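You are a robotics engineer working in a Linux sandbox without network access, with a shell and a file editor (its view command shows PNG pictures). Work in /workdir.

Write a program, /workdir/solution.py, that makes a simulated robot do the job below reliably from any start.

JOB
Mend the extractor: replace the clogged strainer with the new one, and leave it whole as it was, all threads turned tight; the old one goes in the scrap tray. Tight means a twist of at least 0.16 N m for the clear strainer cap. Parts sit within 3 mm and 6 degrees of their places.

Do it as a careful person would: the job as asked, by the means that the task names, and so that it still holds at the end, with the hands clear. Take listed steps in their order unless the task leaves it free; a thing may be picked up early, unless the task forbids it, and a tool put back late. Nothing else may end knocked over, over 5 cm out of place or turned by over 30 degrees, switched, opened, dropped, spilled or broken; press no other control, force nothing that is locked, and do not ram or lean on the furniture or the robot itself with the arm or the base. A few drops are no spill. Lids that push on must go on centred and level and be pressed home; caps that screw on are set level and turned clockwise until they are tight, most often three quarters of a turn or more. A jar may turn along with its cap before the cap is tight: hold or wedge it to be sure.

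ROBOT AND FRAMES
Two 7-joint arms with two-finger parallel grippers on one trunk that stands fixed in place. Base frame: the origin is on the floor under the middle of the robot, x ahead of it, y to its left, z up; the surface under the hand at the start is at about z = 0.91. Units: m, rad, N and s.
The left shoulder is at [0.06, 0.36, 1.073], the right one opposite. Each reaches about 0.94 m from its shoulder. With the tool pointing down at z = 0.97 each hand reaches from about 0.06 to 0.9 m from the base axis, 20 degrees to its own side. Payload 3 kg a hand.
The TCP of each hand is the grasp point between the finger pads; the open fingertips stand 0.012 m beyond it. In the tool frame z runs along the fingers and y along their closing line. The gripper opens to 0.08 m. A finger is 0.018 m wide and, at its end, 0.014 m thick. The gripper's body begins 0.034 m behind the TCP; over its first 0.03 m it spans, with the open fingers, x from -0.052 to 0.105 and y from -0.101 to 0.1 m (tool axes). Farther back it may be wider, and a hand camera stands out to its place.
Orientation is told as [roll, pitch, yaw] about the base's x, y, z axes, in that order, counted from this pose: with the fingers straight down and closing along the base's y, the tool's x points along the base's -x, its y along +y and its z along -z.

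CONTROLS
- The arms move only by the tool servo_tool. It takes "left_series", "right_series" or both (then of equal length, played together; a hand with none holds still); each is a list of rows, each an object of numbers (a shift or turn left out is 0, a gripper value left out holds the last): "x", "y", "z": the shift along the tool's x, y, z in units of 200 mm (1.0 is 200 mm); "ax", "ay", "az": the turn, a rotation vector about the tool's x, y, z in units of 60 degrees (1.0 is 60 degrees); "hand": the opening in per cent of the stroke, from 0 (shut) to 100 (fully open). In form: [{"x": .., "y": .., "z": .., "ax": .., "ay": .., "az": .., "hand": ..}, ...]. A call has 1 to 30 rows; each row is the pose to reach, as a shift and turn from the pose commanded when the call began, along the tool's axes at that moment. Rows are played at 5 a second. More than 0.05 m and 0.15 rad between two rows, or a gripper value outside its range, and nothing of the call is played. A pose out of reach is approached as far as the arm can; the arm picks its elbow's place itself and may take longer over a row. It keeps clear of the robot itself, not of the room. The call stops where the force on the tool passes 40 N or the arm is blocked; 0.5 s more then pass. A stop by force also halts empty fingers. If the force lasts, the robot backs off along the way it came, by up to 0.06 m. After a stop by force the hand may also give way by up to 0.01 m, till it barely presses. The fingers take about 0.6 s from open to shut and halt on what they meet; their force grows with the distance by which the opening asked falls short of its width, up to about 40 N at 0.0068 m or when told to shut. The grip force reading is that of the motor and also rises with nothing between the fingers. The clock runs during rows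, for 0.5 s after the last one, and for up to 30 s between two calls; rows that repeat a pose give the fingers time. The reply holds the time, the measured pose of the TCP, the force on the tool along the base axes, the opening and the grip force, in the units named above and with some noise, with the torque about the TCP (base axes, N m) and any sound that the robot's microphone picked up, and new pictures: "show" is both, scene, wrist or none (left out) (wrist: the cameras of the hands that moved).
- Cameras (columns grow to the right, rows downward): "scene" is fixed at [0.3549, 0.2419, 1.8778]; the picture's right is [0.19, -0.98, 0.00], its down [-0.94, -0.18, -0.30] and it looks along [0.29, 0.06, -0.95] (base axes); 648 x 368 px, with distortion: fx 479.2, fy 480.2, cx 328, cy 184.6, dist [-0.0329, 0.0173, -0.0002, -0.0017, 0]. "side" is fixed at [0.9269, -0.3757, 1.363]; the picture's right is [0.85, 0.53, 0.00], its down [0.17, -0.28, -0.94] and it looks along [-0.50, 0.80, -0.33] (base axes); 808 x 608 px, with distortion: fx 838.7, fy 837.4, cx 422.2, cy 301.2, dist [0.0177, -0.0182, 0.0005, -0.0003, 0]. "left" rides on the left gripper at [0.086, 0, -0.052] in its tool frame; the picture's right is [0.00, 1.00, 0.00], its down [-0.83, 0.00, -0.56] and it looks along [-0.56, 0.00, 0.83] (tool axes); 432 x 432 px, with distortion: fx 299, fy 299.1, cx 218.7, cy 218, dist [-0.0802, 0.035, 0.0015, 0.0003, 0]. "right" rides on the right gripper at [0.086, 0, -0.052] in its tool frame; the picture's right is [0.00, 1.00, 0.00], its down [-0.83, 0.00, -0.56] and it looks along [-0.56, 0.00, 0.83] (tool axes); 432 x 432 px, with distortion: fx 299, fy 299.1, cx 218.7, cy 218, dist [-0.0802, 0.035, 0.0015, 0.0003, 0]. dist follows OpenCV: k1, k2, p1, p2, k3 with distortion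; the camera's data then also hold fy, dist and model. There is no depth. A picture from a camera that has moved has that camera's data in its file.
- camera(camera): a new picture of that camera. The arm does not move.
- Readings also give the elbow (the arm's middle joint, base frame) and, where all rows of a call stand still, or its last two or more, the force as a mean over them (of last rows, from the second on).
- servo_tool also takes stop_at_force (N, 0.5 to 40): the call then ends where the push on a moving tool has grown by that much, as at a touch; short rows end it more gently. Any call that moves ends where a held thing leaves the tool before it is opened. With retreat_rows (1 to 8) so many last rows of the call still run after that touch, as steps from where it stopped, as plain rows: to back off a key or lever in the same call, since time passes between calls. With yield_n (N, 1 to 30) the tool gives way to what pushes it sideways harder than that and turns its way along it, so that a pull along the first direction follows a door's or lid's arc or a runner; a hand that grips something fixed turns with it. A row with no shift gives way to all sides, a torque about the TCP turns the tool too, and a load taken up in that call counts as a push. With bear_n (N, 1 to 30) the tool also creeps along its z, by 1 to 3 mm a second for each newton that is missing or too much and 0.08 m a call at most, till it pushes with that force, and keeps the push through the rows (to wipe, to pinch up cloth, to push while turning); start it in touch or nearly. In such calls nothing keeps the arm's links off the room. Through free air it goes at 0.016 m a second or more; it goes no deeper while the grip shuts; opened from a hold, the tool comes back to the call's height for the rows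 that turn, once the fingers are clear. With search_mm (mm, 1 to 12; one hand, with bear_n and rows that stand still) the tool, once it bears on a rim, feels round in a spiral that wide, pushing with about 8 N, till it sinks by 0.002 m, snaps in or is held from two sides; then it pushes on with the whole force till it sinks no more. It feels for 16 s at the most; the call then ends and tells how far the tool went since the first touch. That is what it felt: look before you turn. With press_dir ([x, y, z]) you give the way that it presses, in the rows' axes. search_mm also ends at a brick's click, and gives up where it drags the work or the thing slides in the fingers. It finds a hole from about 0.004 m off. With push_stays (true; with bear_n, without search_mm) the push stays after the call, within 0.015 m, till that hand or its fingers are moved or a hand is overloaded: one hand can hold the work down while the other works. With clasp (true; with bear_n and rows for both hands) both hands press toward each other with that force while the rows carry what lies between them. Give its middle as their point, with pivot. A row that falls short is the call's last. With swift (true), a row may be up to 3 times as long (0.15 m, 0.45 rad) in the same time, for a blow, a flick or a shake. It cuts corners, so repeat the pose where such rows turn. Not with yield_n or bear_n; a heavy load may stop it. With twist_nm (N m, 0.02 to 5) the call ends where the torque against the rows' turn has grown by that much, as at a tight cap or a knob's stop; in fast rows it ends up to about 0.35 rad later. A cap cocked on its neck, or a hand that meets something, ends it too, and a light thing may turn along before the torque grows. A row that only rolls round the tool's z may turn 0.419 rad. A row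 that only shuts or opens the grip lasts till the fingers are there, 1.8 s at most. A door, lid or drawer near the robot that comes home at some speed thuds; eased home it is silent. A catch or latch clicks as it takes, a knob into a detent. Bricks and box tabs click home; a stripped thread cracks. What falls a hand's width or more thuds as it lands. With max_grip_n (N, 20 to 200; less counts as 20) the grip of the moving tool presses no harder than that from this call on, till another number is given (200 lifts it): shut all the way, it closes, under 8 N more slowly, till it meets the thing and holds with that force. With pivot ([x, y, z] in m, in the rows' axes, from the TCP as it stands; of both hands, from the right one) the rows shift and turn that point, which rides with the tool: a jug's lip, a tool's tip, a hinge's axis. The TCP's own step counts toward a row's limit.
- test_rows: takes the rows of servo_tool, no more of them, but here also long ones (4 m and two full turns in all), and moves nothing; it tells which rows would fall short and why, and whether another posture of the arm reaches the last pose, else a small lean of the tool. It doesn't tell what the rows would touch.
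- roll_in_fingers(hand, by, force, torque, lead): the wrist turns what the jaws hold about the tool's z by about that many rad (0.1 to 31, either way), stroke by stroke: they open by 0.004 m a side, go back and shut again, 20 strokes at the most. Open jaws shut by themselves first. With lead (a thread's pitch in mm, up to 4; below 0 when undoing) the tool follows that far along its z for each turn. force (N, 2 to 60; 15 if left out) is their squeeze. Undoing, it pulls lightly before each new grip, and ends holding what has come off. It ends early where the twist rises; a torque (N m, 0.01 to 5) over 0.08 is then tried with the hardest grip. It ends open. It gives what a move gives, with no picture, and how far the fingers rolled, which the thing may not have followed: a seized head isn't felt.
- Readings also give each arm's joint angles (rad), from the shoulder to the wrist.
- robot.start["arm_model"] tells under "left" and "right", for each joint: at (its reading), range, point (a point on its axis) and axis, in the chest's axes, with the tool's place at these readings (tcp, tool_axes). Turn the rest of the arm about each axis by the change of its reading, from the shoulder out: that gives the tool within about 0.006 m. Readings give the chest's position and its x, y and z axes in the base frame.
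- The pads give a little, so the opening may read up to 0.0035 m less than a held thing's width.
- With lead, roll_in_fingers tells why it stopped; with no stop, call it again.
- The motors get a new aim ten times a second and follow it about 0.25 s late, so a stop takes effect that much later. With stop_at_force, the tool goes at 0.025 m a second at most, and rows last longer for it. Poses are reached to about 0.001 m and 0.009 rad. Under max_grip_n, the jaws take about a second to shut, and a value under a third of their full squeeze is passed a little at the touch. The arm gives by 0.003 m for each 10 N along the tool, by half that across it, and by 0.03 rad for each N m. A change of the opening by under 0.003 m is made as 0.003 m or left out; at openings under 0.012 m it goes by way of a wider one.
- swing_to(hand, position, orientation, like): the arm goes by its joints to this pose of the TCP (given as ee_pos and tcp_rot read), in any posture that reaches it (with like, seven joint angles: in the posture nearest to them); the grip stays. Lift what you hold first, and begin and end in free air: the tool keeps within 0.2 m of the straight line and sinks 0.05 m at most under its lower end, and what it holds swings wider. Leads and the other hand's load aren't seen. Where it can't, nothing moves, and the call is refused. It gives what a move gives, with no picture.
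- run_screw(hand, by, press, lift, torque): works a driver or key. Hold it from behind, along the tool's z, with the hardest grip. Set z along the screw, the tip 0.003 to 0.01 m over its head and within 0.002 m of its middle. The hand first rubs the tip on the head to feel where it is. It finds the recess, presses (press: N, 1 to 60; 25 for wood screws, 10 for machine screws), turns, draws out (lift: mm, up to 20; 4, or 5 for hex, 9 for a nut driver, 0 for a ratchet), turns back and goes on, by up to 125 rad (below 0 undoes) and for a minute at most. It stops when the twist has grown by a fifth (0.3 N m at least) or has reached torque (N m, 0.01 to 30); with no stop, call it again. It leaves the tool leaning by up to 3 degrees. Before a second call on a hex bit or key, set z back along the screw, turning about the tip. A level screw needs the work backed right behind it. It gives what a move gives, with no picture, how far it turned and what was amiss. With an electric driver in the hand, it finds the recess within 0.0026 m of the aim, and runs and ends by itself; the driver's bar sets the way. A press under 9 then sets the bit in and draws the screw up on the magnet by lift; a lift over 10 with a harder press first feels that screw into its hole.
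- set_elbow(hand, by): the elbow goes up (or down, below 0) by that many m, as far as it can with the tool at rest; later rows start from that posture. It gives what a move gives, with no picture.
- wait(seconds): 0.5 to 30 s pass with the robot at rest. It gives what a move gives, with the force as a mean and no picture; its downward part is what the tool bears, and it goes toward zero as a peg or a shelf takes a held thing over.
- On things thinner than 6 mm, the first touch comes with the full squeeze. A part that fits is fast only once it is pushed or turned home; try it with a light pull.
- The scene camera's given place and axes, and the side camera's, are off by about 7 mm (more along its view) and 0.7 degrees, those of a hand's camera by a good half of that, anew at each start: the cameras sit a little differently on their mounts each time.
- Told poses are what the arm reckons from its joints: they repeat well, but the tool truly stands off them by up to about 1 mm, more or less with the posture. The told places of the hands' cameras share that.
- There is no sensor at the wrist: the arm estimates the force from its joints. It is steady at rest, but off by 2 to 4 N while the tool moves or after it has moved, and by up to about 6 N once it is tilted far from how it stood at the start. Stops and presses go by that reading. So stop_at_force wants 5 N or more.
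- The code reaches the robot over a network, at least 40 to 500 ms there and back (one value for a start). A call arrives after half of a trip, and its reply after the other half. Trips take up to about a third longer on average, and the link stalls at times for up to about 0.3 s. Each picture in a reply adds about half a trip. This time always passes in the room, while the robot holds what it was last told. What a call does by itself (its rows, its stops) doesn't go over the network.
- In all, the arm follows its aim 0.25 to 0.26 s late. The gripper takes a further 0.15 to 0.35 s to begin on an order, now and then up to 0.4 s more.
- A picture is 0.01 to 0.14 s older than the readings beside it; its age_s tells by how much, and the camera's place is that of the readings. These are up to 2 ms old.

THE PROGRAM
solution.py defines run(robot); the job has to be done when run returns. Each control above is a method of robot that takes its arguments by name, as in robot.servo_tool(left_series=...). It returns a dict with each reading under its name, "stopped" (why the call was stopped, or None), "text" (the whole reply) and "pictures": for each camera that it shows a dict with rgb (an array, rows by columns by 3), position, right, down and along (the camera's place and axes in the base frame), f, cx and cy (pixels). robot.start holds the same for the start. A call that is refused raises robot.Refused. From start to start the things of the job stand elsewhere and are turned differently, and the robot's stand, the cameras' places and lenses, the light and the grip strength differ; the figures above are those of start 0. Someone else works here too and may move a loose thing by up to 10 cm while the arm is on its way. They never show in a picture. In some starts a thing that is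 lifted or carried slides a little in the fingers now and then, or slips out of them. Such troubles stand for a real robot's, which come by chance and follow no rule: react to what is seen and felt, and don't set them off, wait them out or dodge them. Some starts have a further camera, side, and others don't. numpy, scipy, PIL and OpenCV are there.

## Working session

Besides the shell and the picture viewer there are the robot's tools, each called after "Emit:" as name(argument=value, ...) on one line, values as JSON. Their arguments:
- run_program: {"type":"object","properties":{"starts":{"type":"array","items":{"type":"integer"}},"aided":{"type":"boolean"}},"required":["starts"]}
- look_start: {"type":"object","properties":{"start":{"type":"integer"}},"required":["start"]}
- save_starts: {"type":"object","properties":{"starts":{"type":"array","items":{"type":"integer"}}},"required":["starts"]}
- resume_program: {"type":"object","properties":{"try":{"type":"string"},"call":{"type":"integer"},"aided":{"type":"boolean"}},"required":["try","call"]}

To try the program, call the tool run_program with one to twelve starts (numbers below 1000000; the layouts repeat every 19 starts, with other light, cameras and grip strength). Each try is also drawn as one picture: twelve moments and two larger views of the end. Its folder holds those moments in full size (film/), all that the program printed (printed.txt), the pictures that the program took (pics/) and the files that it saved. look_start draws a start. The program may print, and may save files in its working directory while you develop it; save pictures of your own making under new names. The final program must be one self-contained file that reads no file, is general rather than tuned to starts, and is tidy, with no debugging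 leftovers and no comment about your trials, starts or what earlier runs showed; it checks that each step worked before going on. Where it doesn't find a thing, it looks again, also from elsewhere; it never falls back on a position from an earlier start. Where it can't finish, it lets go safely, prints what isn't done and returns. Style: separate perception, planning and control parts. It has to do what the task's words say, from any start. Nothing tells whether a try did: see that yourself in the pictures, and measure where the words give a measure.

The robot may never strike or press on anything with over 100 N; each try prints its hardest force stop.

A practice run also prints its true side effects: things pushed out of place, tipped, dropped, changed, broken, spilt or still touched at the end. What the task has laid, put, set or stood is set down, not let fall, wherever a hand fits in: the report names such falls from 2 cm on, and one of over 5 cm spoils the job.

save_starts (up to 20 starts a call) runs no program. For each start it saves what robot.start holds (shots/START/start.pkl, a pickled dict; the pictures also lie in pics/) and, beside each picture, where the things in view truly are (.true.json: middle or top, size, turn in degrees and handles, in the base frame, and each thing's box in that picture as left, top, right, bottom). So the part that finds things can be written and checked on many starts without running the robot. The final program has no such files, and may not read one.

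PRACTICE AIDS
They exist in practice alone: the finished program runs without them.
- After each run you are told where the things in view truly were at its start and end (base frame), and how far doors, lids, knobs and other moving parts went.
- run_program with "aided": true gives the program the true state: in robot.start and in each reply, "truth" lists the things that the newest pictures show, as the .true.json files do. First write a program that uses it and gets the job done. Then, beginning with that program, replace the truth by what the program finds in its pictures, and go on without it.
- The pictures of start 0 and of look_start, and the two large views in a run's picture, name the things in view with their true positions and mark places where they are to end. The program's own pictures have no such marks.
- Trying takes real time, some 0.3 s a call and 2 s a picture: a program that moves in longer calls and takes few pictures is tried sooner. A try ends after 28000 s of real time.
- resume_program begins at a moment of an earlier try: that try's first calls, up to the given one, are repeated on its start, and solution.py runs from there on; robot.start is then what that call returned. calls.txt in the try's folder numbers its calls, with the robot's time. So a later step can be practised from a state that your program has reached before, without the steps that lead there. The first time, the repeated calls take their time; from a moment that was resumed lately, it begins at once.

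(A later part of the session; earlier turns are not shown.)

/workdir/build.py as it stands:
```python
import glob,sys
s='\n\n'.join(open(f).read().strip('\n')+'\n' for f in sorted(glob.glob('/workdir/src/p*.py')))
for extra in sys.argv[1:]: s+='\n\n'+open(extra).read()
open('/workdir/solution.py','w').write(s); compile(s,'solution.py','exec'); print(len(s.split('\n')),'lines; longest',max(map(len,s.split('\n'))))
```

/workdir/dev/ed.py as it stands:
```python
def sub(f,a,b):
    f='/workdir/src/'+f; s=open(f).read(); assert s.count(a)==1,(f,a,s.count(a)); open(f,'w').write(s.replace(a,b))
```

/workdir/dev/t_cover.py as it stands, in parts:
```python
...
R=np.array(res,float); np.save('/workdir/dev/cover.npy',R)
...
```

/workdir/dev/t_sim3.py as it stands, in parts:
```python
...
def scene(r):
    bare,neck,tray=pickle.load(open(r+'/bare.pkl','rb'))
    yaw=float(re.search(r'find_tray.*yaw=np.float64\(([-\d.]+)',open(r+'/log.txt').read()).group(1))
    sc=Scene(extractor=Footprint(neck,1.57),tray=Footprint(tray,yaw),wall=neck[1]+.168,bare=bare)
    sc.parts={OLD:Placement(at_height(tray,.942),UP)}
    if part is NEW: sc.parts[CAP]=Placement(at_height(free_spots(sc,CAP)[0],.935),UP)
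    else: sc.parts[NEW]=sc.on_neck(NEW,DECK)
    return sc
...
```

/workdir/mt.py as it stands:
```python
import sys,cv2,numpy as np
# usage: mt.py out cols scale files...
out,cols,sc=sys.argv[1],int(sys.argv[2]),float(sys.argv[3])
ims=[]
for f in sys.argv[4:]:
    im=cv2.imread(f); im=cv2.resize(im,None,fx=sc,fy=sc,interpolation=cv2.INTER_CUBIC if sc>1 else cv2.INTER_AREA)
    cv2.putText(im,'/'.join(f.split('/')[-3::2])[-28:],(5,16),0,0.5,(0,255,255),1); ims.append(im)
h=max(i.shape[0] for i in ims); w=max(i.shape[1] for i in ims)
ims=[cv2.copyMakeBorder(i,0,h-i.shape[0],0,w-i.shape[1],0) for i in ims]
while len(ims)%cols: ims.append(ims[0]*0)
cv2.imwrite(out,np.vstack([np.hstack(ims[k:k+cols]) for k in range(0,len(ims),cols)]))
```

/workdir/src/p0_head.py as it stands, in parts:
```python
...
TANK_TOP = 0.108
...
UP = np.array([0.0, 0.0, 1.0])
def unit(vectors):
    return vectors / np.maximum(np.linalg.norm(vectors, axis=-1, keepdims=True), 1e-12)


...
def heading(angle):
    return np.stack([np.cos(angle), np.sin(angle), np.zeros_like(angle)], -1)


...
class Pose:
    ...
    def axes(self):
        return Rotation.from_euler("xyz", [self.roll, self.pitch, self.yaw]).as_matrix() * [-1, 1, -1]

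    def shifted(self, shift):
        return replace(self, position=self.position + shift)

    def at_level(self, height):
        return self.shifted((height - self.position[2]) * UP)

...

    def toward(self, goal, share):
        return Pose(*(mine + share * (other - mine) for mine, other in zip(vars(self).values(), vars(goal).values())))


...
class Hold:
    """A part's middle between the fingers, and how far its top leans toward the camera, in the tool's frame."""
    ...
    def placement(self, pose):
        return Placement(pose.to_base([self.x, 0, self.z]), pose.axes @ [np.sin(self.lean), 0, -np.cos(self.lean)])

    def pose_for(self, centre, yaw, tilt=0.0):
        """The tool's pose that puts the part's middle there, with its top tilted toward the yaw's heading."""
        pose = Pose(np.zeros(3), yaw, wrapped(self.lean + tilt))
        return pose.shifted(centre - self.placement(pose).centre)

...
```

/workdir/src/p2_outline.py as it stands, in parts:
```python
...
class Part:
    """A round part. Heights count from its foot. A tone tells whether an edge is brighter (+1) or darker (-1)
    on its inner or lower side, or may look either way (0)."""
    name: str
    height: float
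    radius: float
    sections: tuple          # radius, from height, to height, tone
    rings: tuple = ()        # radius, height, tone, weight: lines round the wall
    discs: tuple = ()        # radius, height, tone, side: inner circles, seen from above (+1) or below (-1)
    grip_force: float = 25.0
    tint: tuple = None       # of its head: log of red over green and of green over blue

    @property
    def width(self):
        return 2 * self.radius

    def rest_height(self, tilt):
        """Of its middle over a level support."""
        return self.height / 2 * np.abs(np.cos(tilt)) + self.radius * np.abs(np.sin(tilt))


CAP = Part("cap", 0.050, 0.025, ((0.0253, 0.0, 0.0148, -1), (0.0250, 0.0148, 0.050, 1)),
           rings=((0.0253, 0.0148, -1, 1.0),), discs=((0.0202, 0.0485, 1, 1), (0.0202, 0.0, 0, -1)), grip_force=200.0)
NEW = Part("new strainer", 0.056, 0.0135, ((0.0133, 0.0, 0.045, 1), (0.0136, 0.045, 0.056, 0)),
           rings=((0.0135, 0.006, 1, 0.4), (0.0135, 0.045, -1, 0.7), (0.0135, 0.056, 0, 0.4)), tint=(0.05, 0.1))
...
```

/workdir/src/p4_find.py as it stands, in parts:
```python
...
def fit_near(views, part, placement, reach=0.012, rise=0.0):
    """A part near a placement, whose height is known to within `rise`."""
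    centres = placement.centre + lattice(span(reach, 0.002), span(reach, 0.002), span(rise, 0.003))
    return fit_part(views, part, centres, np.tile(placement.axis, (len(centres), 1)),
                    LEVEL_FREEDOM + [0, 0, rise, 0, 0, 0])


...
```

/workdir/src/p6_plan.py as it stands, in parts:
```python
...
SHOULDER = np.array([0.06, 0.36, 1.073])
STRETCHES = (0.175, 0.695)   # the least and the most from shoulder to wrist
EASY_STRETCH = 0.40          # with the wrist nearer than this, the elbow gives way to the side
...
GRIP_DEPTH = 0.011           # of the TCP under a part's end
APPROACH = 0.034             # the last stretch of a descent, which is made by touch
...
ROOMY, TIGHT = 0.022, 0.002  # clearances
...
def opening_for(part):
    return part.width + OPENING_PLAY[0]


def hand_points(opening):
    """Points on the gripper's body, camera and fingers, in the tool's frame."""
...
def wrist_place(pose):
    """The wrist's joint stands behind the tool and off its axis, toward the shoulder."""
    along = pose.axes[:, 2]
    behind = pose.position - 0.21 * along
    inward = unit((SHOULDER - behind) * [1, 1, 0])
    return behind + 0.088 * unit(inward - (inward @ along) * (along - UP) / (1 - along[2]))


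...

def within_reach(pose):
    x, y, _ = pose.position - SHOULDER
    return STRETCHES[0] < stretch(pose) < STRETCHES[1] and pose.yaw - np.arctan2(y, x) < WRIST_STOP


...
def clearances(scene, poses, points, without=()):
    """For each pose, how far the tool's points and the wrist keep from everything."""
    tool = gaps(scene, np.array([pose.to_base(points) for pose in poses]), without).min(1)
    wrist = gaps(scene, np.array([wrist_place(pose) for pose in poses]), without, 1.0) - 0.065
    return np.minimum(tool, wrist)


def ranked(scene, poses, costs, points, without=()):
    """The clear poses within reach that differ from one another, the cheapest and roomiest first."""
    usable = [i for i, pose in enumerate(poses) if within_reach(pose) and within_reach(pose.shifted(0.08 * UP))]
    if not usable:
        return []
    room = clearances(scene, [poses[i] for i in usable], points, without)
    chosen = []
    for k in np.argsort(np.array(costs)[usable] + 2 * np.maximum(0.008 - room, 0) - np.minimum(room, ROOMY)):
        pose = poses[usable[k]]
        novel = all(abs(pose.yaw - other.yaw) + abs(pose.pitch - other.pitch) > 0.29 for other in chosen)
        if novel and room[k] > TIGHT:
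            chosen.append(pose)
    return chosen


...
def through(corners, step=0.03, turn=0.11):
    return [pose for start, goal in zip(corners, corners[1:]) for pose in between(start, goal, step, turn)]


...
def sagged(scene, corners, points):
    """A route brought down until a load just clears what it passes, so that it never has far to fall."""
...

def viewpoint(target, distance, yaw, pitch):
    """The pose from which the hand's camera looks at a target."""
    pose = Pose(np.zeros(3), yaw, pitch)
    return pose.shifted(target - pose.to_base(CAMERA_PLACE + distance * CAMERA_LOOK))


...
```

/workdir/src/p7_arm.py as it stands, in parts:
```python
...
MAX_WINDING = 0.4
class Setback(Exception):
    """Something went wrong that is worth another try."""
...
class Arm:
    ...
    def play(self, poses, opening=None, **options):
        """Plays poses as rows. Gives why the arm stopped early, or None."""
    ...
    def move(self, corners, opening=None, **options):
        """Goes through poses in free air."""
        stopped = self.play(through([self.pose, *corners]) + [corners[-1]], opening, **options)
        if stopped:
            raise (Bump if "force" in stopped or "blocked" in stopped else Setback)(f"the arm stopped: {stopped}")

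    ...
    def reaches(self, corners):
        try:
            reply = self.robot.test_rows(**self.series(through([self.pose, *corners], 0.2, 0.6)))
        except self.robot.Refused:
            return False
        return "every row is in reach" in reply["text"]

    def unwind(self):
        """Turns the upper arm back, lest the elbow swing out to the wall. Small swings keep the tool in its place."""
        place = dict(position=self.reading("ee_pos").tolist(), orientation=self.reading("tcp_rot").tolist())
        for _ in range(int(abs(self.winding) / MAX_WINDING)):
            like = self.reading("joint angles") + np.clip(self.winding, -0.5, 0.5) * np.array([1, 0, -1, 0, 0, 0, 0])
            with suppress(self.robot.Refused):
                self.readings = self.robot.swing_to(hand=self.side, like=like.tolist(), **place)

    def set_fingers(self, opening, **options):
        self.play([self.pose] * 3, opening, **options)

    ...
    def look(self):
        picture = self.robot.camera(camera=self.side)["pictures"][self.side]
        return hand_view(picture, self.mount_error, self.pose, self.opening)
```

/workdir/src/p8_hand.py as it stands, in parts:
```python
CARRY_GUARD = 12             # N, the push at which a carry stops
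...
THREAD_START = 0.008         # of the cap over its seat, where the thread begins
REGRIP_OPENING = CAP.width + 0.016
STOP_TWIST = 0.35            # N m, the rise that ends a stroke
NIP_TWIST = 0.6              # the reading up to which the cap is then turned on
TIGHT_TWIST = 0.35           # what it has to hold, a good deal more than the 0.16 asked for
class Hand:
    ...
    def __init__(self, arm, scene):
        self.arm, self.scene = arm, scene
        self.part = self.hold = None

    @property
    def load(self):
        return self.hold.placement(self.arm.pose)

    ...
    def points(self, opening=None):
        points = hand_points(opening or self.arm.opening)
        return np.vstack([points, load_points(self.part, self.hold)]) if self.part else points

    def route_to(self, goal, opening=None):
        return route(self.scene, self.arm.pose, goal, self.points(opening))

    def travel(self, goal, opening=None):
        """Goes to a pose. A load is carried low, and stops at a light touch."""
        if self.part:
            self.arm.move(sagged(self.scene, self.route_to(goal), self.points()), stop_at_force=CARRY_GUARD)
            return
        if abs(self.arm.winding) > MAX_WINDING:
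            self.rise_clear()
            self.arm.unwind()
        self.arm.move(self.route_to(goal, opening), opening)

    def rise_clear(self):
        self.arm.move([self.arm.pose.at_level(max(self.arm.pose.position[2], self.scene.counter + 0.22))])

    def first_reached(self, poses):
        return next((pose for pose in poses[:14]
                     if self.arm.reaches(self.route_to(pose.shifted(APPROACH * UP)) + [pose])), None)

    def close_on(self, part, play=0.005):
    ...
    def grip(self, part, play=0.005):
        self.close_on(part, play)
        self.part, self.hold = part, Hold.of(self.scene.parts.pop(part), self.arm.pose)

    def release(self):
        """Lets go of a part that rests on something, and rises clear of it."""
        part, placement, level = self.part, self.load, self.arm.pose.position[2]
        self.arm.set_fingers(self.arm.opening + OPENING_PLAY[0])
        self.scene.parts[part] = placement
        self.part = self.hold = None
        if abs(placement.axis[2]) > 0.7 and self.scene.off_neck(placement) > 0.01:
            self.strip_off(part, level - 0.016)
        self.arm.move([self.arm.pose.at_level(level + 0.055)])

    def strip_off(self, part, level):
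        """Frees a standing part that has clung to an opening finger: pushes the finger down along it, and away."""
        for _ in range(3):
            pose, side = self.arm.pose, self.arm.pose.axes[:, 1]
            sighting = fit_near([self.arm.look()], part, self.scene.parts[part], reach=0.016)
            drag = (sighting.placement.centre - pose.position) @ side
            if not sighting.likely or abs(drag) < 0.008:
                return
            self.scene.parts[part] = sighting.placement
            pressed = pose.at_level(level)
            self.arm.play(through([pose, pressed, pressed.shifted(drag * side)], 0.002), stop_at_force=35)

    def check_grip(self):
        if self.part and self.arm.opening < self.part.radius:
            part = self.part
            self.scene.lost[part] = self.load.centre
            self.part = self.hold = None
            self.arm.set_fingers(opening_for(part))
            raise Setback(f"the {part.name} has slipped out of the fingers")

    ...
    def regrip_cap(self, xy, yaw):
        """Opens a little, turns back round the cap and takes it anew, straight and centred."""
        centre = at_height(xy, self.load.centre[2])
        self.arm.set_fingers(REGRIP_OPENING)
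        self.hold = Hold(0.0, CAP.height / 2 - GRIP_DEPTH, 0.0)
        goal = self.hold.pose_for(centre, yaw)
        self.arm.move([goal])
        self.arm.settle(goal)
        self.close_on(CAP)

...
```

Emit:
resume_program(try="052_start531", call=93, aided=true)

```text
start 531: the program ran to its end; ended at 2356 s after 1398 calls; force stops 0; side effects: none; picture: runs/056_start531/film.png
truly, at the start (base frame, m): strainer middle [0.693, 0.141, 0.938], turned 97.0 degrees; clear strainer cap middle [0.73, 0.392, 1.02], turned -90.0 degrees; clogged strainer middle [0.73, 0.392, 1.013], turned -90.0 degrees; scrap top [0.699, 0.247, 0.914], turned -155.0 degrees; scrap tray middle [0.699, 0.247, 0.922], turned -155.0 degrees; dirty beaker middle [0.88, -0.09, 0.946], turned -30.0 degrees
truly, at the end (base frame, m): strainer middle [0.724, 0.126, 0.938], turned 96.0 degrees; clear strainer cap middle [0.69, 0.022, 0.935], turned -116.0 degrees; clogged strainer middle [0.73, 0.391, 1.013], turned -90.0 degrees; scrap top [0.731, 0.246, 0.914], turned -160.0 degrees; dirty beaker middle [0.88, -0.09, 0.946], turned -30.0 degrees; scrap tray middle [0.731, 0.246, 0.922], turned -160.0 degrees; top wide drawer middle [0.772, 0.225, 0.752], slid to 0.0 (shut 0.0, open 0.42); medium measuring cylinder middle [1.05, 0.18, 1.01], turned -90.0 degrees; extractor middle [0.73, 0.434, 0.964], turned -90.0 degrees
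truly, parts that move: kitchen scale tare button slides from 0 (shut) to 2 (open) mm: -0 at the start, -0 to -0 on the way, -0 at the end; top wide drawer slides from 0 (shut) to 420 (open) mm: 0 at the start, 0 to 0 on the way, 0 at the end; middle wide drawer slides from 0 (shut) to 420 (open) mm: 0 at the start, 0 to 0 on the way, 0 at the end
{0.007: [30, np.int64(0)], 0.008: [30, np.int64(0)], 0.0087: [30, np.int64(3)], 0.0094: [30, np.int64(2)], 0.0101: [30, np.int64(0)], 0.011: [30, np.int64(0)], 0.013: [30, np.int64(0)], 0.016: [30, np.int64(0)], 0.019: [30, np.int64(0)]}
```

```bash
cd /workdir; grep -E "STUCK|rock" runs/056_start531/log.txt; sed -n '1,12p' runs/056_start531/log.txt
```

```text
2 0.0087 w 0.0490 [-0.0006 -0.0125  0.0153] relyaw -136 STUCK
   rock 0.2 [-0.0005 -0.0128  0.0147] [0.616 0.321 0.94 ] 3 None
   rock -0.2 [-0.0003 -0.0123  0.0153] [0.616 0.321 0.94 ] 3 None
   rock 0.3 [-0.     -0.0133  0.0147] [0.616 0.32  0.94 ] 2 None
   rock -0.3 [ 0.0001 -0.0132  0.0148] [0.616 0.32  0.94 ] 2 None
   rock 0.4 [-0.0005 -0.0131  0.015 ] [0.616 0.321 0.941] 2 None
   rock -0.4 [-0.0301  0.0132  0.0198] [0.623 0.36  0.935] 0 None
29 0.0087 w 0.0496 [-0.0005  0.0098  0.0151] relyaw -119 STUCK
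   rock 0.2 [ 0.0115 -0.005   0.0201] [0.625 0.319 0.935] 0 None
201 0.0094 w 0.0496 [-0.0008  0.0101  0.015 ] relyaw -120 STUCK
   rock 0.2 [-0.0006  0.0093  0.02  ] [0.674 0.122 0.935] 0 None
218 0.0087 w 0.0496 [ 0.0012 -0.0125  0.0149] relyaw -141 STUCK
   rock 0.2 [ 0.0013 -0.0125  0.0144] [0.684 0.089 0.94 ] 3 None
   rock -0.2 [ 0.0011 -0.0127  0.0154] [0.685 0.089 0.94 ] 3 None
   rock 0.3 [ 0.0012 -0.0127  0.0146] [0.686 0.089 0.94 ] 3 None
   rock -0.3 [ 0.0013 -0.0133  0.0144] [0.685 0.088 0.94 ] 2 None
   rock 0.4 [ 0.0011 -0.0131  0.015 ] [0.686 0.089 0.939] 2 None
   rock -0.4 [-0.0009 -0.0127  0.0202] [0.687 0.09  0.935] 0 None
264 0.0094 w 0.0493 [0.0017 0.011  0.0152] relyaw -99 STUCK
   rock 0.2 [ 0.0075 -0.0046  0.0202] [0.689 0.027 0.935] 0 None
0 0.007 w 0.0496 [-0.0009 -0.0008  0.0178] relyaw -114 
1 0.008 w 0.0499 [-0.0005 -0.0012  0.0172] relyaw -144 
2 0.0087 w 0.0490 [-0.0006 -0.0125  0.0153] relyaw -136 STUCK
   rock 0.2 [-0.0005 -0.0128  0.0147] [0.616 0.321 0.94 ] 3 None
   rock -0.2 [-0.0003 -0.0123  0.0153] [0.616 0.321 0.94 ] 3 None
   rock 0.3 [-0.     -0.0133  0.0147] [0.616 0.32  0.94 ] 2 None
   rock -0.3 [ 0.0001 -0.0132  0.0148] [0.616 0.32  0.94 ] 2 None
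   rock 0.4 [-0.0005 -0.0131  0.015 ] [0.616 0.321 0.941] 2 None
   rock -0.4 [-0.0301  0.0132  0.0198] [0.623 0.36  0.935] 0 None
3 0.0094 w 0.0499 [-0.0049 -0.0009  0.0154] relyaw -93 
4 0.0101 w 0.0499 [-0.0001 -0.0014  0.015 ] relyaw -113 
5 0.011 w 0.0496 [ 0.0012 -0.0016  0.0138] relyaw -123 
```

```bash
cd /workdir
cat > dev/x_e.py <<'E'
def run(robot):
    s = robot.start
    print({k: v for k, v in s.items() if k.startswith('left_') or k == 'stopped' or k.startswith('chest')})
    import pickle; pickle.dump({k: v for k, v in s.items() if k != 'pictures'}, open('s.pkl', 'wb'))
    robot.camera(camera='scene'); robot.camera(camera='side')
E
python3 build.py dev/x_e.py; python3 - <<'E'
import pickle,glob
s=pickle.load(open(sorted(glob.glob('/workdir/shots/*/start.pkl'))[0],'rb'))
print(s['arm_model']['left'])
E
cat dev/t_swing.py | head -30
```

```text
1798 lines; longest 119
{'at': [-0.23178, -0.78557, -0.10926, 2.42601, -0.07662, 1.49941, -0.30369], 'range': [[-2.86234, 2.86234], [-1.72788, 1.72788], [-2.86234, 2.86234], [0.10472, 3.03687], [-2.86234, 2.86234], [-0.57596, 3.12414], [-3.64774, 2.07694]], 'point': [[0.06, 0.36, 0.0], [0.06, 0.36, 0.0], [-0.1575, 0.3087, 0.2234], [-0.1032, 0.3307, 0.2814], [0.2661, 0.4531, 0.3357], [0.2661, 0.4531, 0.3357], [0.35, 0.4793, 0.2286]], 'axis': [[0.0, 0.0, -1.0], [-0.2297, 0.9733, 0.0], [0.6884, 0.1624, -0.707], [-0.3033, 0.9498, -0.0771], [-0.9518, -0.2981, 0.0722], [-0.2989, 0.9543, -0.0007], [0.0006, 0.0009, 1.0]], 'slides': [False, False, False, False, False, False, False], 'tcp': [0.3499, 0.4792, 0.1286], 'tool_axes': [[-1.0, 0.0002, 0.0006], [0.0002, 1.0, -0.0009], [-0.0006, -0.0009, -1.0]]}
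import pickle, re, sys, glob, numpy as np
from scipy.spatial.transform import Rotation as R
np.set_printoptions(precision=3, suppress=True, linewidth=200)
m=pickle.load(open(sorted(glob.glob('/workdir/shots/*/start.pkl'))[0],'rb'))['arm_model']['left']
def fk(q):
    p=np.array(m['tcp'],float)
    for i in range(6,-1,-1):
        a=np.array(m['axis'][i]); o=np.array(m['point'][i]); p=o+R.from_rotvec(a/np.linalg.norm(a)*(q[i]-m['at'][i])).apply(p-o)
    return p+[0,0,1.073]
for f in sys.argv[1:]:
  for l in open(f):
    g=re.search(r'unwind \[(.*?)\] -> \[(.*?)\] (.*)',l)
    if g:
        a,b=(np.array(x.split(),float) for x in g.groups()[:2])
        d=np.array([fk(a+s*(b-a))-fk(a) for s in np.linspace(0,1,21)])
        print('j3 %.2f->%.2f j2 %.2f'%(a[2],b[2],a[1]),'dev min',d.min(0),'max',d.max(0),g.group(3)[:48])
```

Emit:
resume_program(try="052_start538", call=149)

```text
start 538: the program ran to its end; ended at 382 s after 2 calls; force stops 0; side effects: none; picture: runs/057_start538/film.png
truly, at the start (base frame, m): strainer middle [0.568, 0.268, 0.938], turned 11.0 degrees; clear strainer cap middle [0.68, 0.442, 1.02], turned -90.0 degrees; clogged strainer middle [0.68, 0.442, 1.013], turned -90.0 degrees; scrap top [0.67, 0.286, 0.914], turned -141.0 degrees; scrap tray middle [0.67, 0.286, 0.922], turned -141.0 degrees; dirty beaker middle [0.83, -0.04, 0.946], turned -30.0 degrees
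truly, at the end (base frame, m): strainer middle [0.568, 0.268, 0.938], turned 11.0 degrees; clear strainer cap middle [0.582, 0.47, 0.935], turned -136.0 degrees; clogged strainer middle [0.68, 0.441, 1.013], turned -90.0 degrees; scrap top [0.67, 0.286, 0.914], turned -141.0 degrees; extractor middle [0.68, 0.484, 0.964], turned -90.0 degrees; scrap tray middle [0.67, 0.286, 0.922], turned -141.0 degrees; top wide drawer middle [0.722, 0.275, 0.752], slid to 0.0 (shut 0.0, open 0.42); kitchen scale tare button middle [0.964, 0.415, 0.929], slid to -0.0 (shut 0.0, open 0.002)
truly, parts that move: top wide drawer slides from 0 (shut) to 420 (open) mm: 0 at the start, 0 to 0 on the way, 0 at the end; kitchen scale tare button slides from 0 (shut) to 2 (open) mm: -0 at the start, -0 to -0 on the way, -0 at the end; middle wide drawer slides from 0 (shut) to 420 (open) mm: 0 at the start, 0 to 0 on the way, 0 at the end
{'stopped': 'stopped in row 22 (left hand): the arm was blocked (forearm on something outside); the commanded pose is now the measured one', 'left_ee_pos': [0.5826, 0.4449, 1.028], 'left_tcp_rot': [-0.042, 1.025, 3.133], 'left_contact_force': [1.2, 0.6, -1.5], 'left_ft_torque': [-0.19, -0.05, 0.21], 'left_gripper_width': 0.0737, 'left_grasp_force': 0.1, 'left_joint angles': [1.136, -0.403, -1.384, 2.379, -2.822, 0.164, -0.777], 'left_elbow': [0.0871, 0.4941, 1.37], 'chest position': [-0.0001, -0.0001, 1.0731], 'chest axes': [[1.0, 0.0, 0.0], [0.0, 1.0, 0.0], [0.0, 0.0, 1.0]]}
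```

```bash
cd /workdir; ls runs/057_start538/pics runs/057_start538/film; f=$(ls runs/057_start538/pics/*side.png | tail -1); g=$(ls runs/057_start538/pics/*scene.png | tail -1); h=$(ls runs/057_start538/film/* | tail -1); python3 mt.py v/a538.png 2 1 $f $g $h
```

```text
runs/057_start538/film:
00_199s.png
01_210s.png
02_224s.png
03_254s.png
04_269s.png
05_294s.png
06_294s.png
07_323s.png
08_341s.png
09_367s.png
10_381s.png
11_382s.png

runs/057_start538/pics:
184_scene.json
184_scene.png
185_side.json
185_side.png
```

View /workdir/v/a538.png

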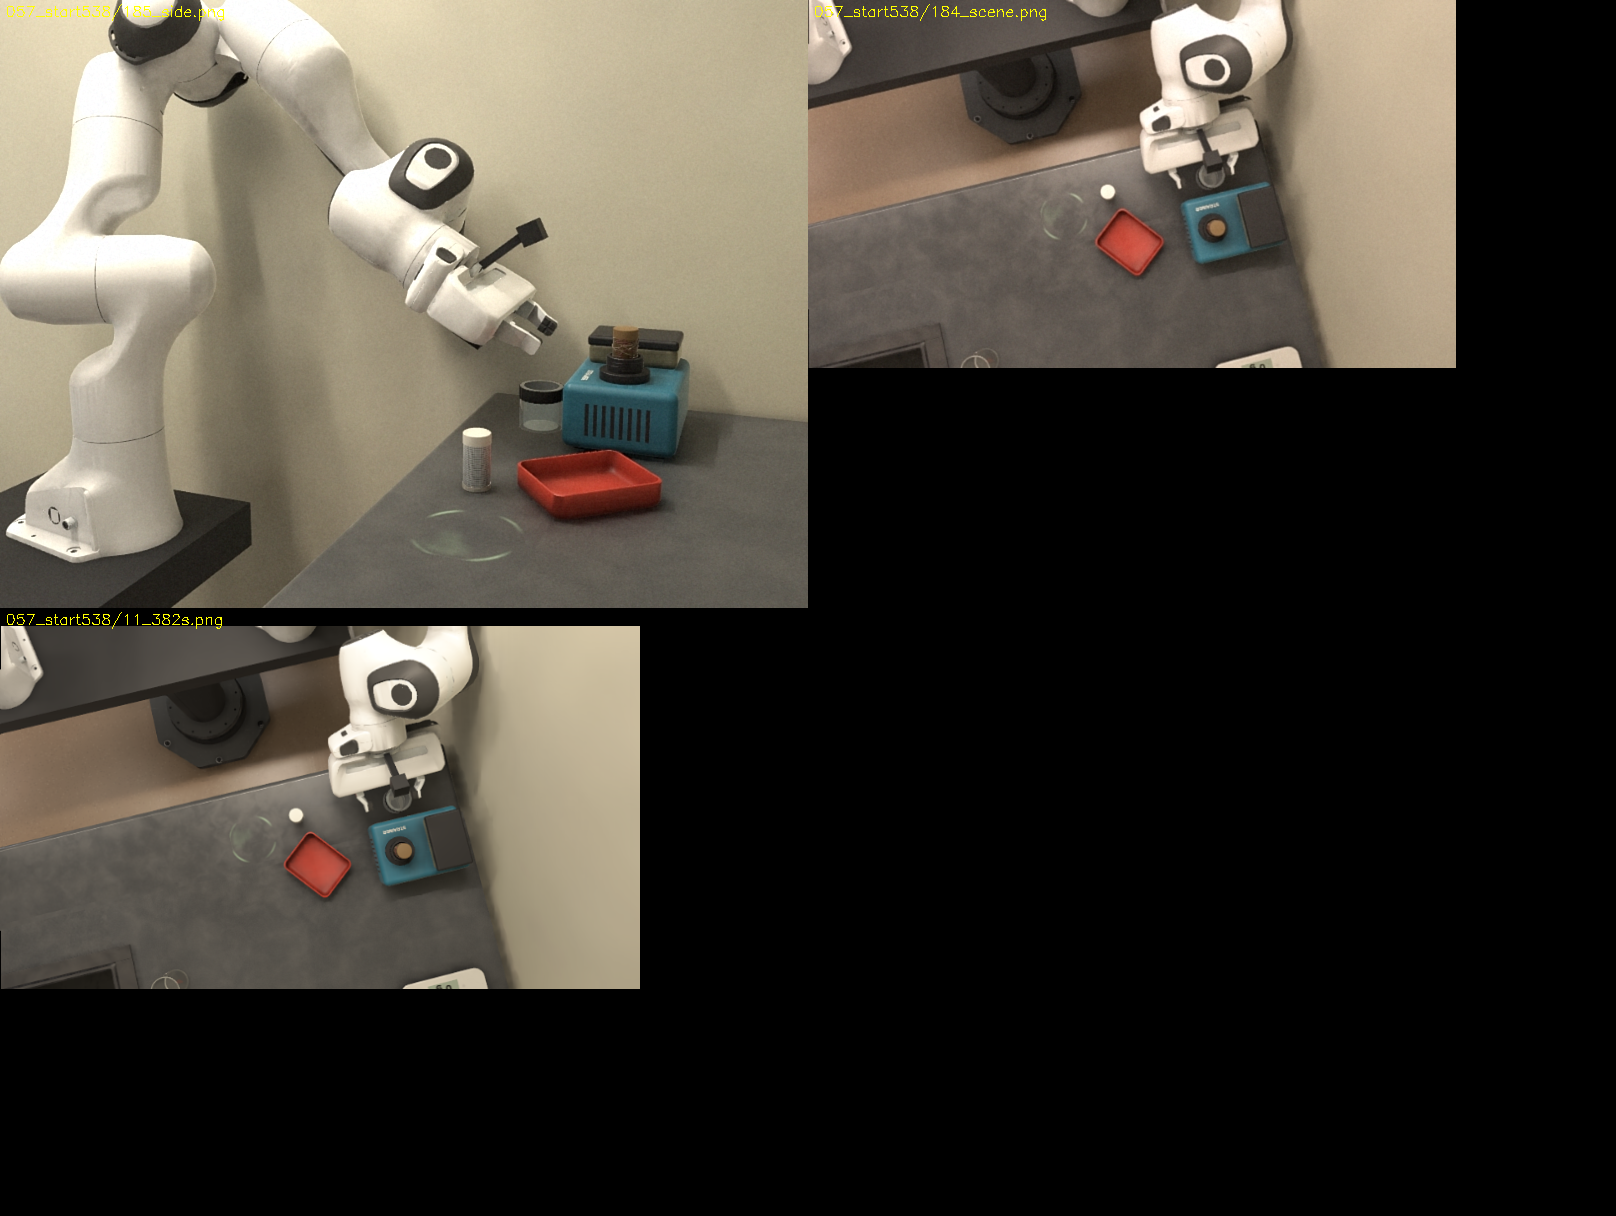

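Emit:
resume_program(try="052_start538", call=178)

```text
start 538: the program ran to its end; ended at 444 s after 2 calls; force stops 1, the hardest at 40 N; side effects: none; picture: runs/058_start538/film.png
truly, at the start (base frame, m): strainer middle [0.568, 0.268, 0.938], turned 11.0 degrees; clear strainer cap middle [0.68, 0.442, 1.02], turned -90.0 degrees; clogged strainer middle [0.68, 0.442, 1.013], turned -90.0 degrees; scrap top [0.67, 0.286, 0.914], turned -141.0 degrees; scrap tray middle [0.67, 0.286, 0.922], turned -141.0 degrees; dirty beaker middle [0.83, -0.04, 0.946], turned -30.0 degrees
truly, at the end (base frame, m): strainer middle [0.568, 0.268, 0.938], turned 11.0 degrees; clear strainer cap middle [0.582, 0.47, 0.935], turned -136.0 degrees; clogged strainer middle [0.68, 0.441, 1.013], turned -90.0 degrees; scrap top [0.67, 0.286, 0.914], turned -141.0 degrees; extractor middle [0.68, 0.484, 0.964], turned -90.0 degrees; scrap tray middle [0.67, 0.286, 0.922], turned -141.0 degrees; top wide drawer middle [0.722, 0.275, 0.752], slid to 0.0 (shut 0.0, open 0.42); kitchen scale tare button middle [0.964, 0.415, 0.929], slid to -0.0 (shut 0.0, open 0.002)
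truly, parts that move: top wide drawer slides from 0 (shut) to 420 (open) mm: 0 at the start, 0 to 0 on the way, 0 at the end; kitchen scale tare button slides from 0 (shut) to 2 (open) mm: -0 at the start, -0 to -0 on the way, -0 at the end
{'stopped': 'stopped in row 9 (left hand): the force on the tool passed its limit at 40 N (the readings are from after the stop); the commanded pose is now the measured one', 'left_ee_pos': [0.5868, 0.4424, 1.0631], 'left_tcp_rot': [-0.007, 1.042, 3.096], 'left_contact_force': [-1.1, -0.6, -2.4], 'left_ft_torque': [-0.19, -0.26, 0.16], 'left_gripper_width': 0.0737, 'left_grasp_force': 0.1, 'left_joint angles': [1.093, -0.431, -1.323, 2.313, -2.864, 0.054, -0.761], 'left_elbow': [0.0791, 0.4981, 1.368], 'chest position': [-0.0004, -0.0002, 1.0731], 'chest axes': [[1.0, 0.0002, 0.0003], [-0.0002, 1.0, 0.0002], [-0.0003, -0.0002, 1.0]]}
```

```bash
cd /workdir; cat dev/ed.py; grep -n "GRIP_DEPTH" src/*.py dev/x_drop1.py dev/trace.py dev/t_sim.py dev/t_cover.py; python3 - <<'E'
import pickle,glob,numpy as np
from scipy.spatial.transform import Rotation as R
m=pickle.load(open(sorted(glob.glob('/workdir/shots/*/start.pkl'))[0],'rb'))['arm_model']['left']
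def fk(q,p,n):
    p=np.array(p,float)
    for i in range(n-1,-1,-1):
        a=np.array(m['axis'][i]); o=np.array(m['point'][i]); p=o+R.from_rotvec(a/np.linalg.norm(a)*(q[i]-m['at'][i])).apply(p-o)
    return p+[0,0,1.073]
for q in ([1.136,-0.403,-1.384,2.379,-2.822,0.164,-0.777],[1.093,-0.431,-1.323,2.313,-2.864,0.054,-0.761],m['at']):
    w=np.array(m['point'][5]); b=-np.array(m['axis'][5])
    print(fk(q,m['tcp'],7).round(3),'wrist',fk(q,w,5).round(3),'bulge',fk(q,w+.13*b,5).round(3))
E
cat dev/t_cover.py | head -40; cat dev/x_cases.py; cat dev/x_drop1.py
```

```text
def sub(f,a,b):
    f='/workdir/src/'+f; s=open(f).read(); assert s.count(a)==1,(f,a,s.count(a)); open(f,'w').write(s.replace(a,b))
src/p6_plan.py:18:GRIP_DEPTH = 0.011           # of the TCP under a part's end
src/p6_plan.py:260:    point = placement.centre + end * (part.height / 2 - GRIP_DEPTH) * placement.axis
src/p8_hand.py:161:        self.hold = Hold(0.0, CAP.height / 2 - GRIP_DEPTH, 0.0)
[0.583 0.446 1.028] wrist [0.437 0.499 1.19 ] bulge [0.387 0.593 1.115]
[0.587 0.442 1.063] wrist [0.443 0.508 1.223] bulge [0.402 0.604 1.146]
[0.35  0.479 1.202] wrist [0.266 0.453 1.409] bulge [0.305 0.329 1.409]
import glob,time,json,sys
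for f in sorted(glob.glob('/workdir/src/p[0-8]*.py')): exec(compile(open(f).read(),f,'exec'))
for f in sys.argv[1:]: exec(open(f).read())
np.set_printoptions(precision=3,suppress=True,linewidth=200)
def layout(s):
    T={}
    for f in glob.glob(f'/workdir/shots/{s}/pics/*.true.json'):
        for it in json.load(open(f))['things']: T[it['name']]=it
    if not all(k in T for k in ('clear strainer cap','scrap','strainer')): return None
    n=np.array(T['clear strainer cap']['centre'][:2]); t=T['scrap']
    sc=Scene(.91,n[1]+.168,Footprint(n,np.pi/2),Footprint(np.array(t['top'][:2]),np.radians(t['yaw'])))
    xy=lattice(np.arange(n[0]-.2,n[0]+.22,.004),np.arange(n[1]-.45,n[1]+.158,.004)); sc.bare=(xy,np.minimum(xy[:,0]-n[0]+.2,n[1]+.158-xy[:,1]))
    return sc,np.array(T['strainer']['centre'])
L=[l for l in map(layout,range(19)) if l]
rng=np.random.default_rng(0); res=[]
for i in range(400):
    sc,new=L[i%len(L)]; sc=replace(sc,parts={}); part=(CAP,NEW)[i%2]; n=sc.extractor.xy
    sc.parts={OLD:Placement(at_height(sc.tray.xy,.942),UP)}
    if part is NEW: sc.parts[CAP]=Placement(at_height(free_spots(replace(sc,parts={NEW:Placement(new,UP)}),CAP)[0],.935),UP)
    else: sc.parts[NEW]=sc.on_neck(NEW,DECK)
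    while True:
        xy=n+rng.normal(size=2)*[.1,.09]+[-.04,-.03]; ax=heading(np.array(rng.uniform(0,6.28))) if rng.random()<.8 else UP*rng.choice([1,-1])
        p=Placement(at_height(xy,sc.level(xy)+part.rest_height(np.arccos(ax[2]))),ax)
        if xy[0]<n[0]-.195 or xy[0]>n[0]+.2 or xy[1]>n[1]+.13 or sc.level(xy)>.92: continue
        b=unit(np.cross(ax,[.001,0,1])); c=np.cross(ax,b)
        pts=np.array([p.centre+h*part.height*ax+part.radius*(np.cos(a)*b+np.sin(a)*c) for h in (-.5,-.25,0,.25,.5) for a in np.arange(16)*np.pi/8])
        if gaps(sc,pts+[0,0,.0005]).min()>0: break
    sc.parts[part]=p
    side=any(grasps(sc,part,part.width+pl) for pl in OPENING_PLAY)
    end=not side and abs(ax[2])<.5 and any(end_grasps(sc,part,part.height+pl) for pl in OPENING_PLAY)
    res.append((i%2,abs(ax[2])<.5,sc.in_tray(xy),side,end,*(xy-n),p.azimuth,n[0]))
R=np.array(res,float); np.save('/workdir/dev/cover.npy',R)
for k,nm in enumerate(('cap','new')):
    for ly in (1,0):
        for tr in (0,1):
            m=(R[:,0]==k)&(R[:,1]==ly)&(R[:,2]==tr)
            if m.sum(): print(nm,'lying' if ly else 'standing','tray' if tr else 'counter',m.sum(),'side %.2f end %.2f none %.2f'%(R[m,3].mean(),R[m,4].mean(),1-R[m,3].mean()-R[m,4].mean()))
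im=np.full((800,900,3),255,np.uint8); P=lambda x,y:(int(450+x*2000),int(330-y*2000))
cv2.rectangle(im,P(-.06,-.042),P(.06,.128),(150,120,0),2)
for r in R:
CASES = [2, 2, 3, 0]
def prepare_test(robot, job):
    rng = np.random.default_rng(int(robot.start['pictures']['left']['rgb'].astype(np.int64).sum()))
    cases = CASES if 'CASES' in globals() else [0, 1, 2, 3]
    plan = {int(rng.choice(cases)): float(rng.choice([.1, .15, .2, .25, .3, .4, .5, .65]))}
    moved = [None, 'new', 'tray', 'ex0', 'ex1', 'ex2', 'ex3'][rng.integers(7)] if 'MOVED' in globals() else None
    if moved: plan = dict(list(plan.items())[:1])
    print('PLAN', plan, moved)
    stage = {'k': -1}
    def shift():
        a = rng.uniform(0, 6.28); d = rng.uniform(.04, .08) * np.array([np.cos(a), -abs(np.sin(a)) if moved[:2] == 'ex' else np.sin(a)])
        note('FORCED BELIEF', moved, d); return d
    for k, n in enumerate(['take_cap_off', 'discard_old_strainer', 'insert_new_strainer', 'screw_cap_on']):
        def wrap(f, k):
            def g():
                sc = job.scene
                if stage['k'] != k:
                    if moved == 'new' and k == 2: sc.parts[NEW].centre[:2] += shift()
                    if moved == 'tray' and k == 1: sc.tray = Footprint(sc.tray.xy + shift(), sc.tray.yaw)
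                    if moved == 'ex%d' % k: sc.move_extractor(Footprint(sc.extractor.xy + shift(), sc.extractor.yaw))
                stage['k'] = k; return f()
            return g
        setattr(job, n, wrap(getattr(job, n), k))
    travel = job.hand.travel
    def forced(goal, opening=None):
        h = job.hand
        if h.part and stage['k'] in plan:
            share = plan.pop(stage['k'])
            poses = through([h.arm.pose] + sagged(job.scene, h.route_to(goal), h.points()), .005, .045); n = int(round(share * len(poses)))
            if n: h.arm.play(poses[:n])
            rest = poses[n:n + 3] if share else []
            rest = rest + [(rest or [h.arm.pose])[-1]] * 2
            h.arm.play(rest, h.part.width + .007)
            note('FORCED DROP', h.part.name, share, brief(h.arm.pose))
            h.arm.set_fingers(0.0)
            raise Setback('forced drop')
        return travel(goal, opening)
    job.hand.travel = forced
```

```bash
cd /workdir; python3 - <<'E'
import sys; sys.path.insert(0,'dev')
from ed import sub
sub('p2_outline.py',"    grip_force: float = 25.0\n","    grip_force: float = 25.0\n    grip_depth: float = 0.011        # of the TCP under its end; a pad level with the cap's top can catch on it\n")
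sub('p2_outline.py',"""           rings=((0.0253, 0.0148, -1, 1.0),), discs=((0.0202, 0.0485, 1, 1), (0.0202, 0.0, 0, -1)), grip_force=200.0)""",
"""           rings=((0.0253, 0.0148, -1, 1.0),), discs=((0.0202, 0.0485, 1, 1), (0.0202, 0.0, 0, -1)),
           grip_force=200.0, grip_depth=0.017)""")
sub('p6_plan.py',"GRIP_DEPTH = 0.011           # of the TCP under a part's end\n","")
sub('p6_plan.py',"part.height / 2 - GRIP_DEPTH","part.height / 2 - part.grip_depth")
sub('p6_plan.py',"STRETCHES = (0.175","UPPER_ARM, FOREARM = 0.327, 0.393\nSTRETCHES = (0.175")
sub('p6_plan.py','''def within_reach(pose):''','''def wrist_balls(pose):
    """The middles of two balls that hold the wrist and the forearm's bulge, which stands out square to forearm and
    tool. With those two nearly in line the bulge may swing to any side, so it is then taken to face the wall."""
    wrist, along = wrist_place(pose), pose.axes[:, 2]
    x, y, z = wrist - SHOULDER
    length, outward = np.linalg.norm([x, y, z]), heading(np.arctan2(y, x))
    fold = np.arccos(min((FOREARM ** 2 + length ** 2 - UPPER_ARM ** 2) / (2 * FOREARM * length), 1.0))
    slope = np.arcsin(z / length) - fold - 0.21
    side = np.cross(along, np.cos(slope) * outward + np.sin(slope) * UP)
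    bent = side @ np.cross(outward, UP) > 0.3 or abs(along @ np.cross(outward, UP)) > 0.6
    return wrist, wrist + 0.07 * (unit(side) if bent else np.array([0.0, 1.0, 0.0]))


def within_reach(pose):''')
sub('p6_plan.py',"np.array([wrist_place(pose) for pose in poses]), without, 1.0) - 0.065","np.array([wrist_balls(pose) for pose in poses]), without, 1.0).min(1) - 0.065")
sub('p6_plan.py',"""        novel = all(abs(pose.yaw - other.yaw) + abs(pose.pitch - other.pitch) > 0.29 for other in chosen)
        if novel and room[k] > TIGHT:""","""        if room[k] > TIGHT and all(pose.turn_from(other) > 0.29 for other in chosen):""")
sub('p0_head.py','''    def toward(self, goal, share):''','''    def turn_from(self, other):
        return abs(self.yaw - other.yaw) + abs(self.pitch - other.pitch)

    def toward(self, goal, share):''')
sub('p6_plan.py','''def viewpoint(target, distance''','''def rocking(scene, pose, part, angle):
    """Corners of a way that presses a clinging part on its support and rocks the fingers on it, as there is room."""
    pressed = pose.shifted(-0.006 * UP)
    rocked = [replace(pressed, pitch=pose.pitch + side * angle) for side in (1, -1)]
    room = clearances(scene, rocked, hand_points(opening_for(part)), without=[part])
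    return [pose, pressed] + [corner for corner, gap in zip(rocked, room) if gap > TIGHT]


def viewpoint(target, distance''')
sub('p8_hand.py',"REGRIP_OPENING = CAP.width + 0.016\n","REGRIP_OPENING = CAP.width + 0.016\nREGRIP_LEVEL = TANK_TOP + 0.016    # the lowest at which the open fingers pass over the tank\n")
sub('p8_hand.py',"        self.part = self.hold = None\n\n    @property\n    def load","        self.part = self.hold = None\n        self.barred = []         # goals on the way to which the arm has met something\n\n    @property\n    def load")
sub('p8_hand.py','''        if self.part:
            self.arm.move(sagged(self.scene, self.route_to(goal), self.points()), stop_at_force=CARRY_GUARD)
            return
        if abs(self.arm.winding) > MAX_WINDING:
            self.rise_clear()
            self.arm.unwind()
        self.arm.move(self.route_to(goal, opening), opening)
''','''        if not self.part and abs(self.arm.winding) > MAX_WINDING:
            self.rise_clear()
            self.arm.unwind()
        try:
            if self.part:
                self.arm.move(sagged(self.scene, self.route_to(goal), self.points()), stop_at_force=CARRY_GUARD)
            else:
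                self.arm.move(self.route_to(goal, opening), opening)
        except Bump:
            self.barred.append(goal)
            raise
''')
sub('p8_hand.py','''    def first_reached(self, poses):
        return next((pose for pose in poses[:14]
                     if self.arm.reaches(self.route_to(pose.shifted(APPROACH * UP)) + [pose])), None)
''','''    def is_barred(self, pose):
        return any(np.linalg.norm((pose.position - goal.position)[:2]) < 0.04 and pose.turn_from(goal) < 0.6
                   for goal in self.barred)

    def first_reached(self, poses):
        poses = [pose for pose in poses if not self.is_barred(pose)][:14]
        return next((pose for pose in poses if self.arm.reaches(self.route_to(pose.shifted(APPROACH * UP)) + [pose])),
                    None)
''')
s=open('src/p8_hand.py').read()
a=s.index('    def strip_off('); b=s.index('    def check_grip(')
sub('p8_hand.py',s[a:b],'''    def drag_on(self, part):
        """Looks whether a standing part is at one of the open fingers. Gives its shift from their middle, or None."""
        pose, side = self.arm.pose, self.arm.pose.axes[:, 1]
        expected = self.scene.parts[part]
        centred = replace(expected, centre=expected.centre - ((expected.centre - pose.position) @ side) * side)
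        sighting = fit_near([self.arm.look()], part, centred, reach=0.016)
        drag = (sighting.placement.centre - pose.position) @ side
        return drag * side if sighting.likely and abs(drag) > 0.007 else None

    def work_free(self, part):
        """Frees a part that has followed an opening finger, and sees whether it stays when that finger draws back."""
        pose, drag = self.arm.pose, self.drag_on(part)
        if drag is None:
            return
        self.scene.parts[part] = replace(self.scene.parts[part], centre=self.scene.parts[part].centre + drag)
        for angle in (0.2, 0.3, 0.4, 0.4):
            corners = rocking(self.scene, pose, part, angle)
            self.arm.play(through([self.arm.pose, *corners], 0.002, 0.04), stop_at_force=35)
            self.arm.move([pose, pose.shifted(drag)])
            if self.drag_on(part) is None:
                return
        self.arm.move([pose.shifted(-drag)])
        self.scene.parts[part] = replace(self.scene.parts[part], centre=self.scene.parts[part].centre - 2 * drag)
        self.grip(part)
        raise Setback(f"the {part.name} clings to a finger")

''')
sub('p8_hand.py',"self.strip_off(part, level - 0.016)","self.work_free(part)")
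sub('p8_hand.py','''        self.arm.set_fingers(REGRIP_OPENING)
        self.hold = Hold(0.0, CAP.height / 2 - GRIP_DEPTH, 0.0)
        goal = self.hold.pose_for(centre, yaw)
        self.arm.move([goal])
''','''        depth = min(CAP.grip_depth, self.foot_height + CAP.height - REGRIP_LEVEL)
        self.arm.set_fingers(REGRIP_OPENING)
        self.hold = Hold(0.0, CAP.height / 2 - depth, 0.0)
        goal = self.hold.pose_for(centre, yaw)
        self.arm.move([self.arm.pose.at_level(goal.position[2]), goal])
''')
E
python3 build.py; sed -n '/def release/,/def check_grip/p' src/p8_hand.py
```

```text
1842 lines; longest 119
    def release(self):
        """Lets go of a part that rests on something, and rises clear of it."""
        part, placement, level = self.part, self.load, self.arm.pose.position[2]
        self.arm.set_fingers(self.arm.opening + OPENING_PLAY[0])
        self.scene.parts[part] = placement
        self.part = self.hold = None
        if abs(placement.axis[2]) > 0.7 and self.scene.off_neck(placement) > 0.01:
            self.work_free(part)
        self.arm.move([self.arm.pose.at_level(level + 0.055)])

    def drag_on(self, part):
        """Looks whether a standing part is at one of the open fingers. Gives its shift from their middle, or None."""
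        pose, side = self.arm.pose, self.arm.pose.axes[:, 1]
        expected = self.scene.parts[part]
        centred = replace(expected, centre=expected.centre - ((expected.centre - pose.position) @ side) * side)
        sighting = fit_near([self.arm.look()], part, centred, reach=0.016)
        drag = (sighting.placement.centre - pose.position) @ side
        return drag * side if sighting.likely and abs(drag) > 0.007 else None

    def work_free(self, part):
        """Frees a part that has followed an opening finger, and sees whether it stays when that finger draws back."""
        pose, drag = self.arm.pose, self.drag_on(part)
        if drag is None:
            return
        self.scene.parts[part] = replace(self.scene.parts[part], centre=self.scene.parts[part].centre + drag)
        for angle in (0.2, 0.3, 0.4, 0.4):
            corners = rocking(self.scene, pose, part, angle)
            self.arm.play(through([self.arm.pose, *corners], 0.002, 0.04), stop_at_force=35)
            self.arm.move([pose, pose.shifted(drag)])
            if self.drag_on(part) is None:
                return
        self.arm.move([pose.shifted(-drag)])
        self.scene.parts[part] = replace(self.scene.parts[part], centre=self.scene.parts[part].centre - 2 * drag)
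        self.grip(part)
        raise Setback(f"the {part.name} clings to a finger")

    def check_grip(self):
```

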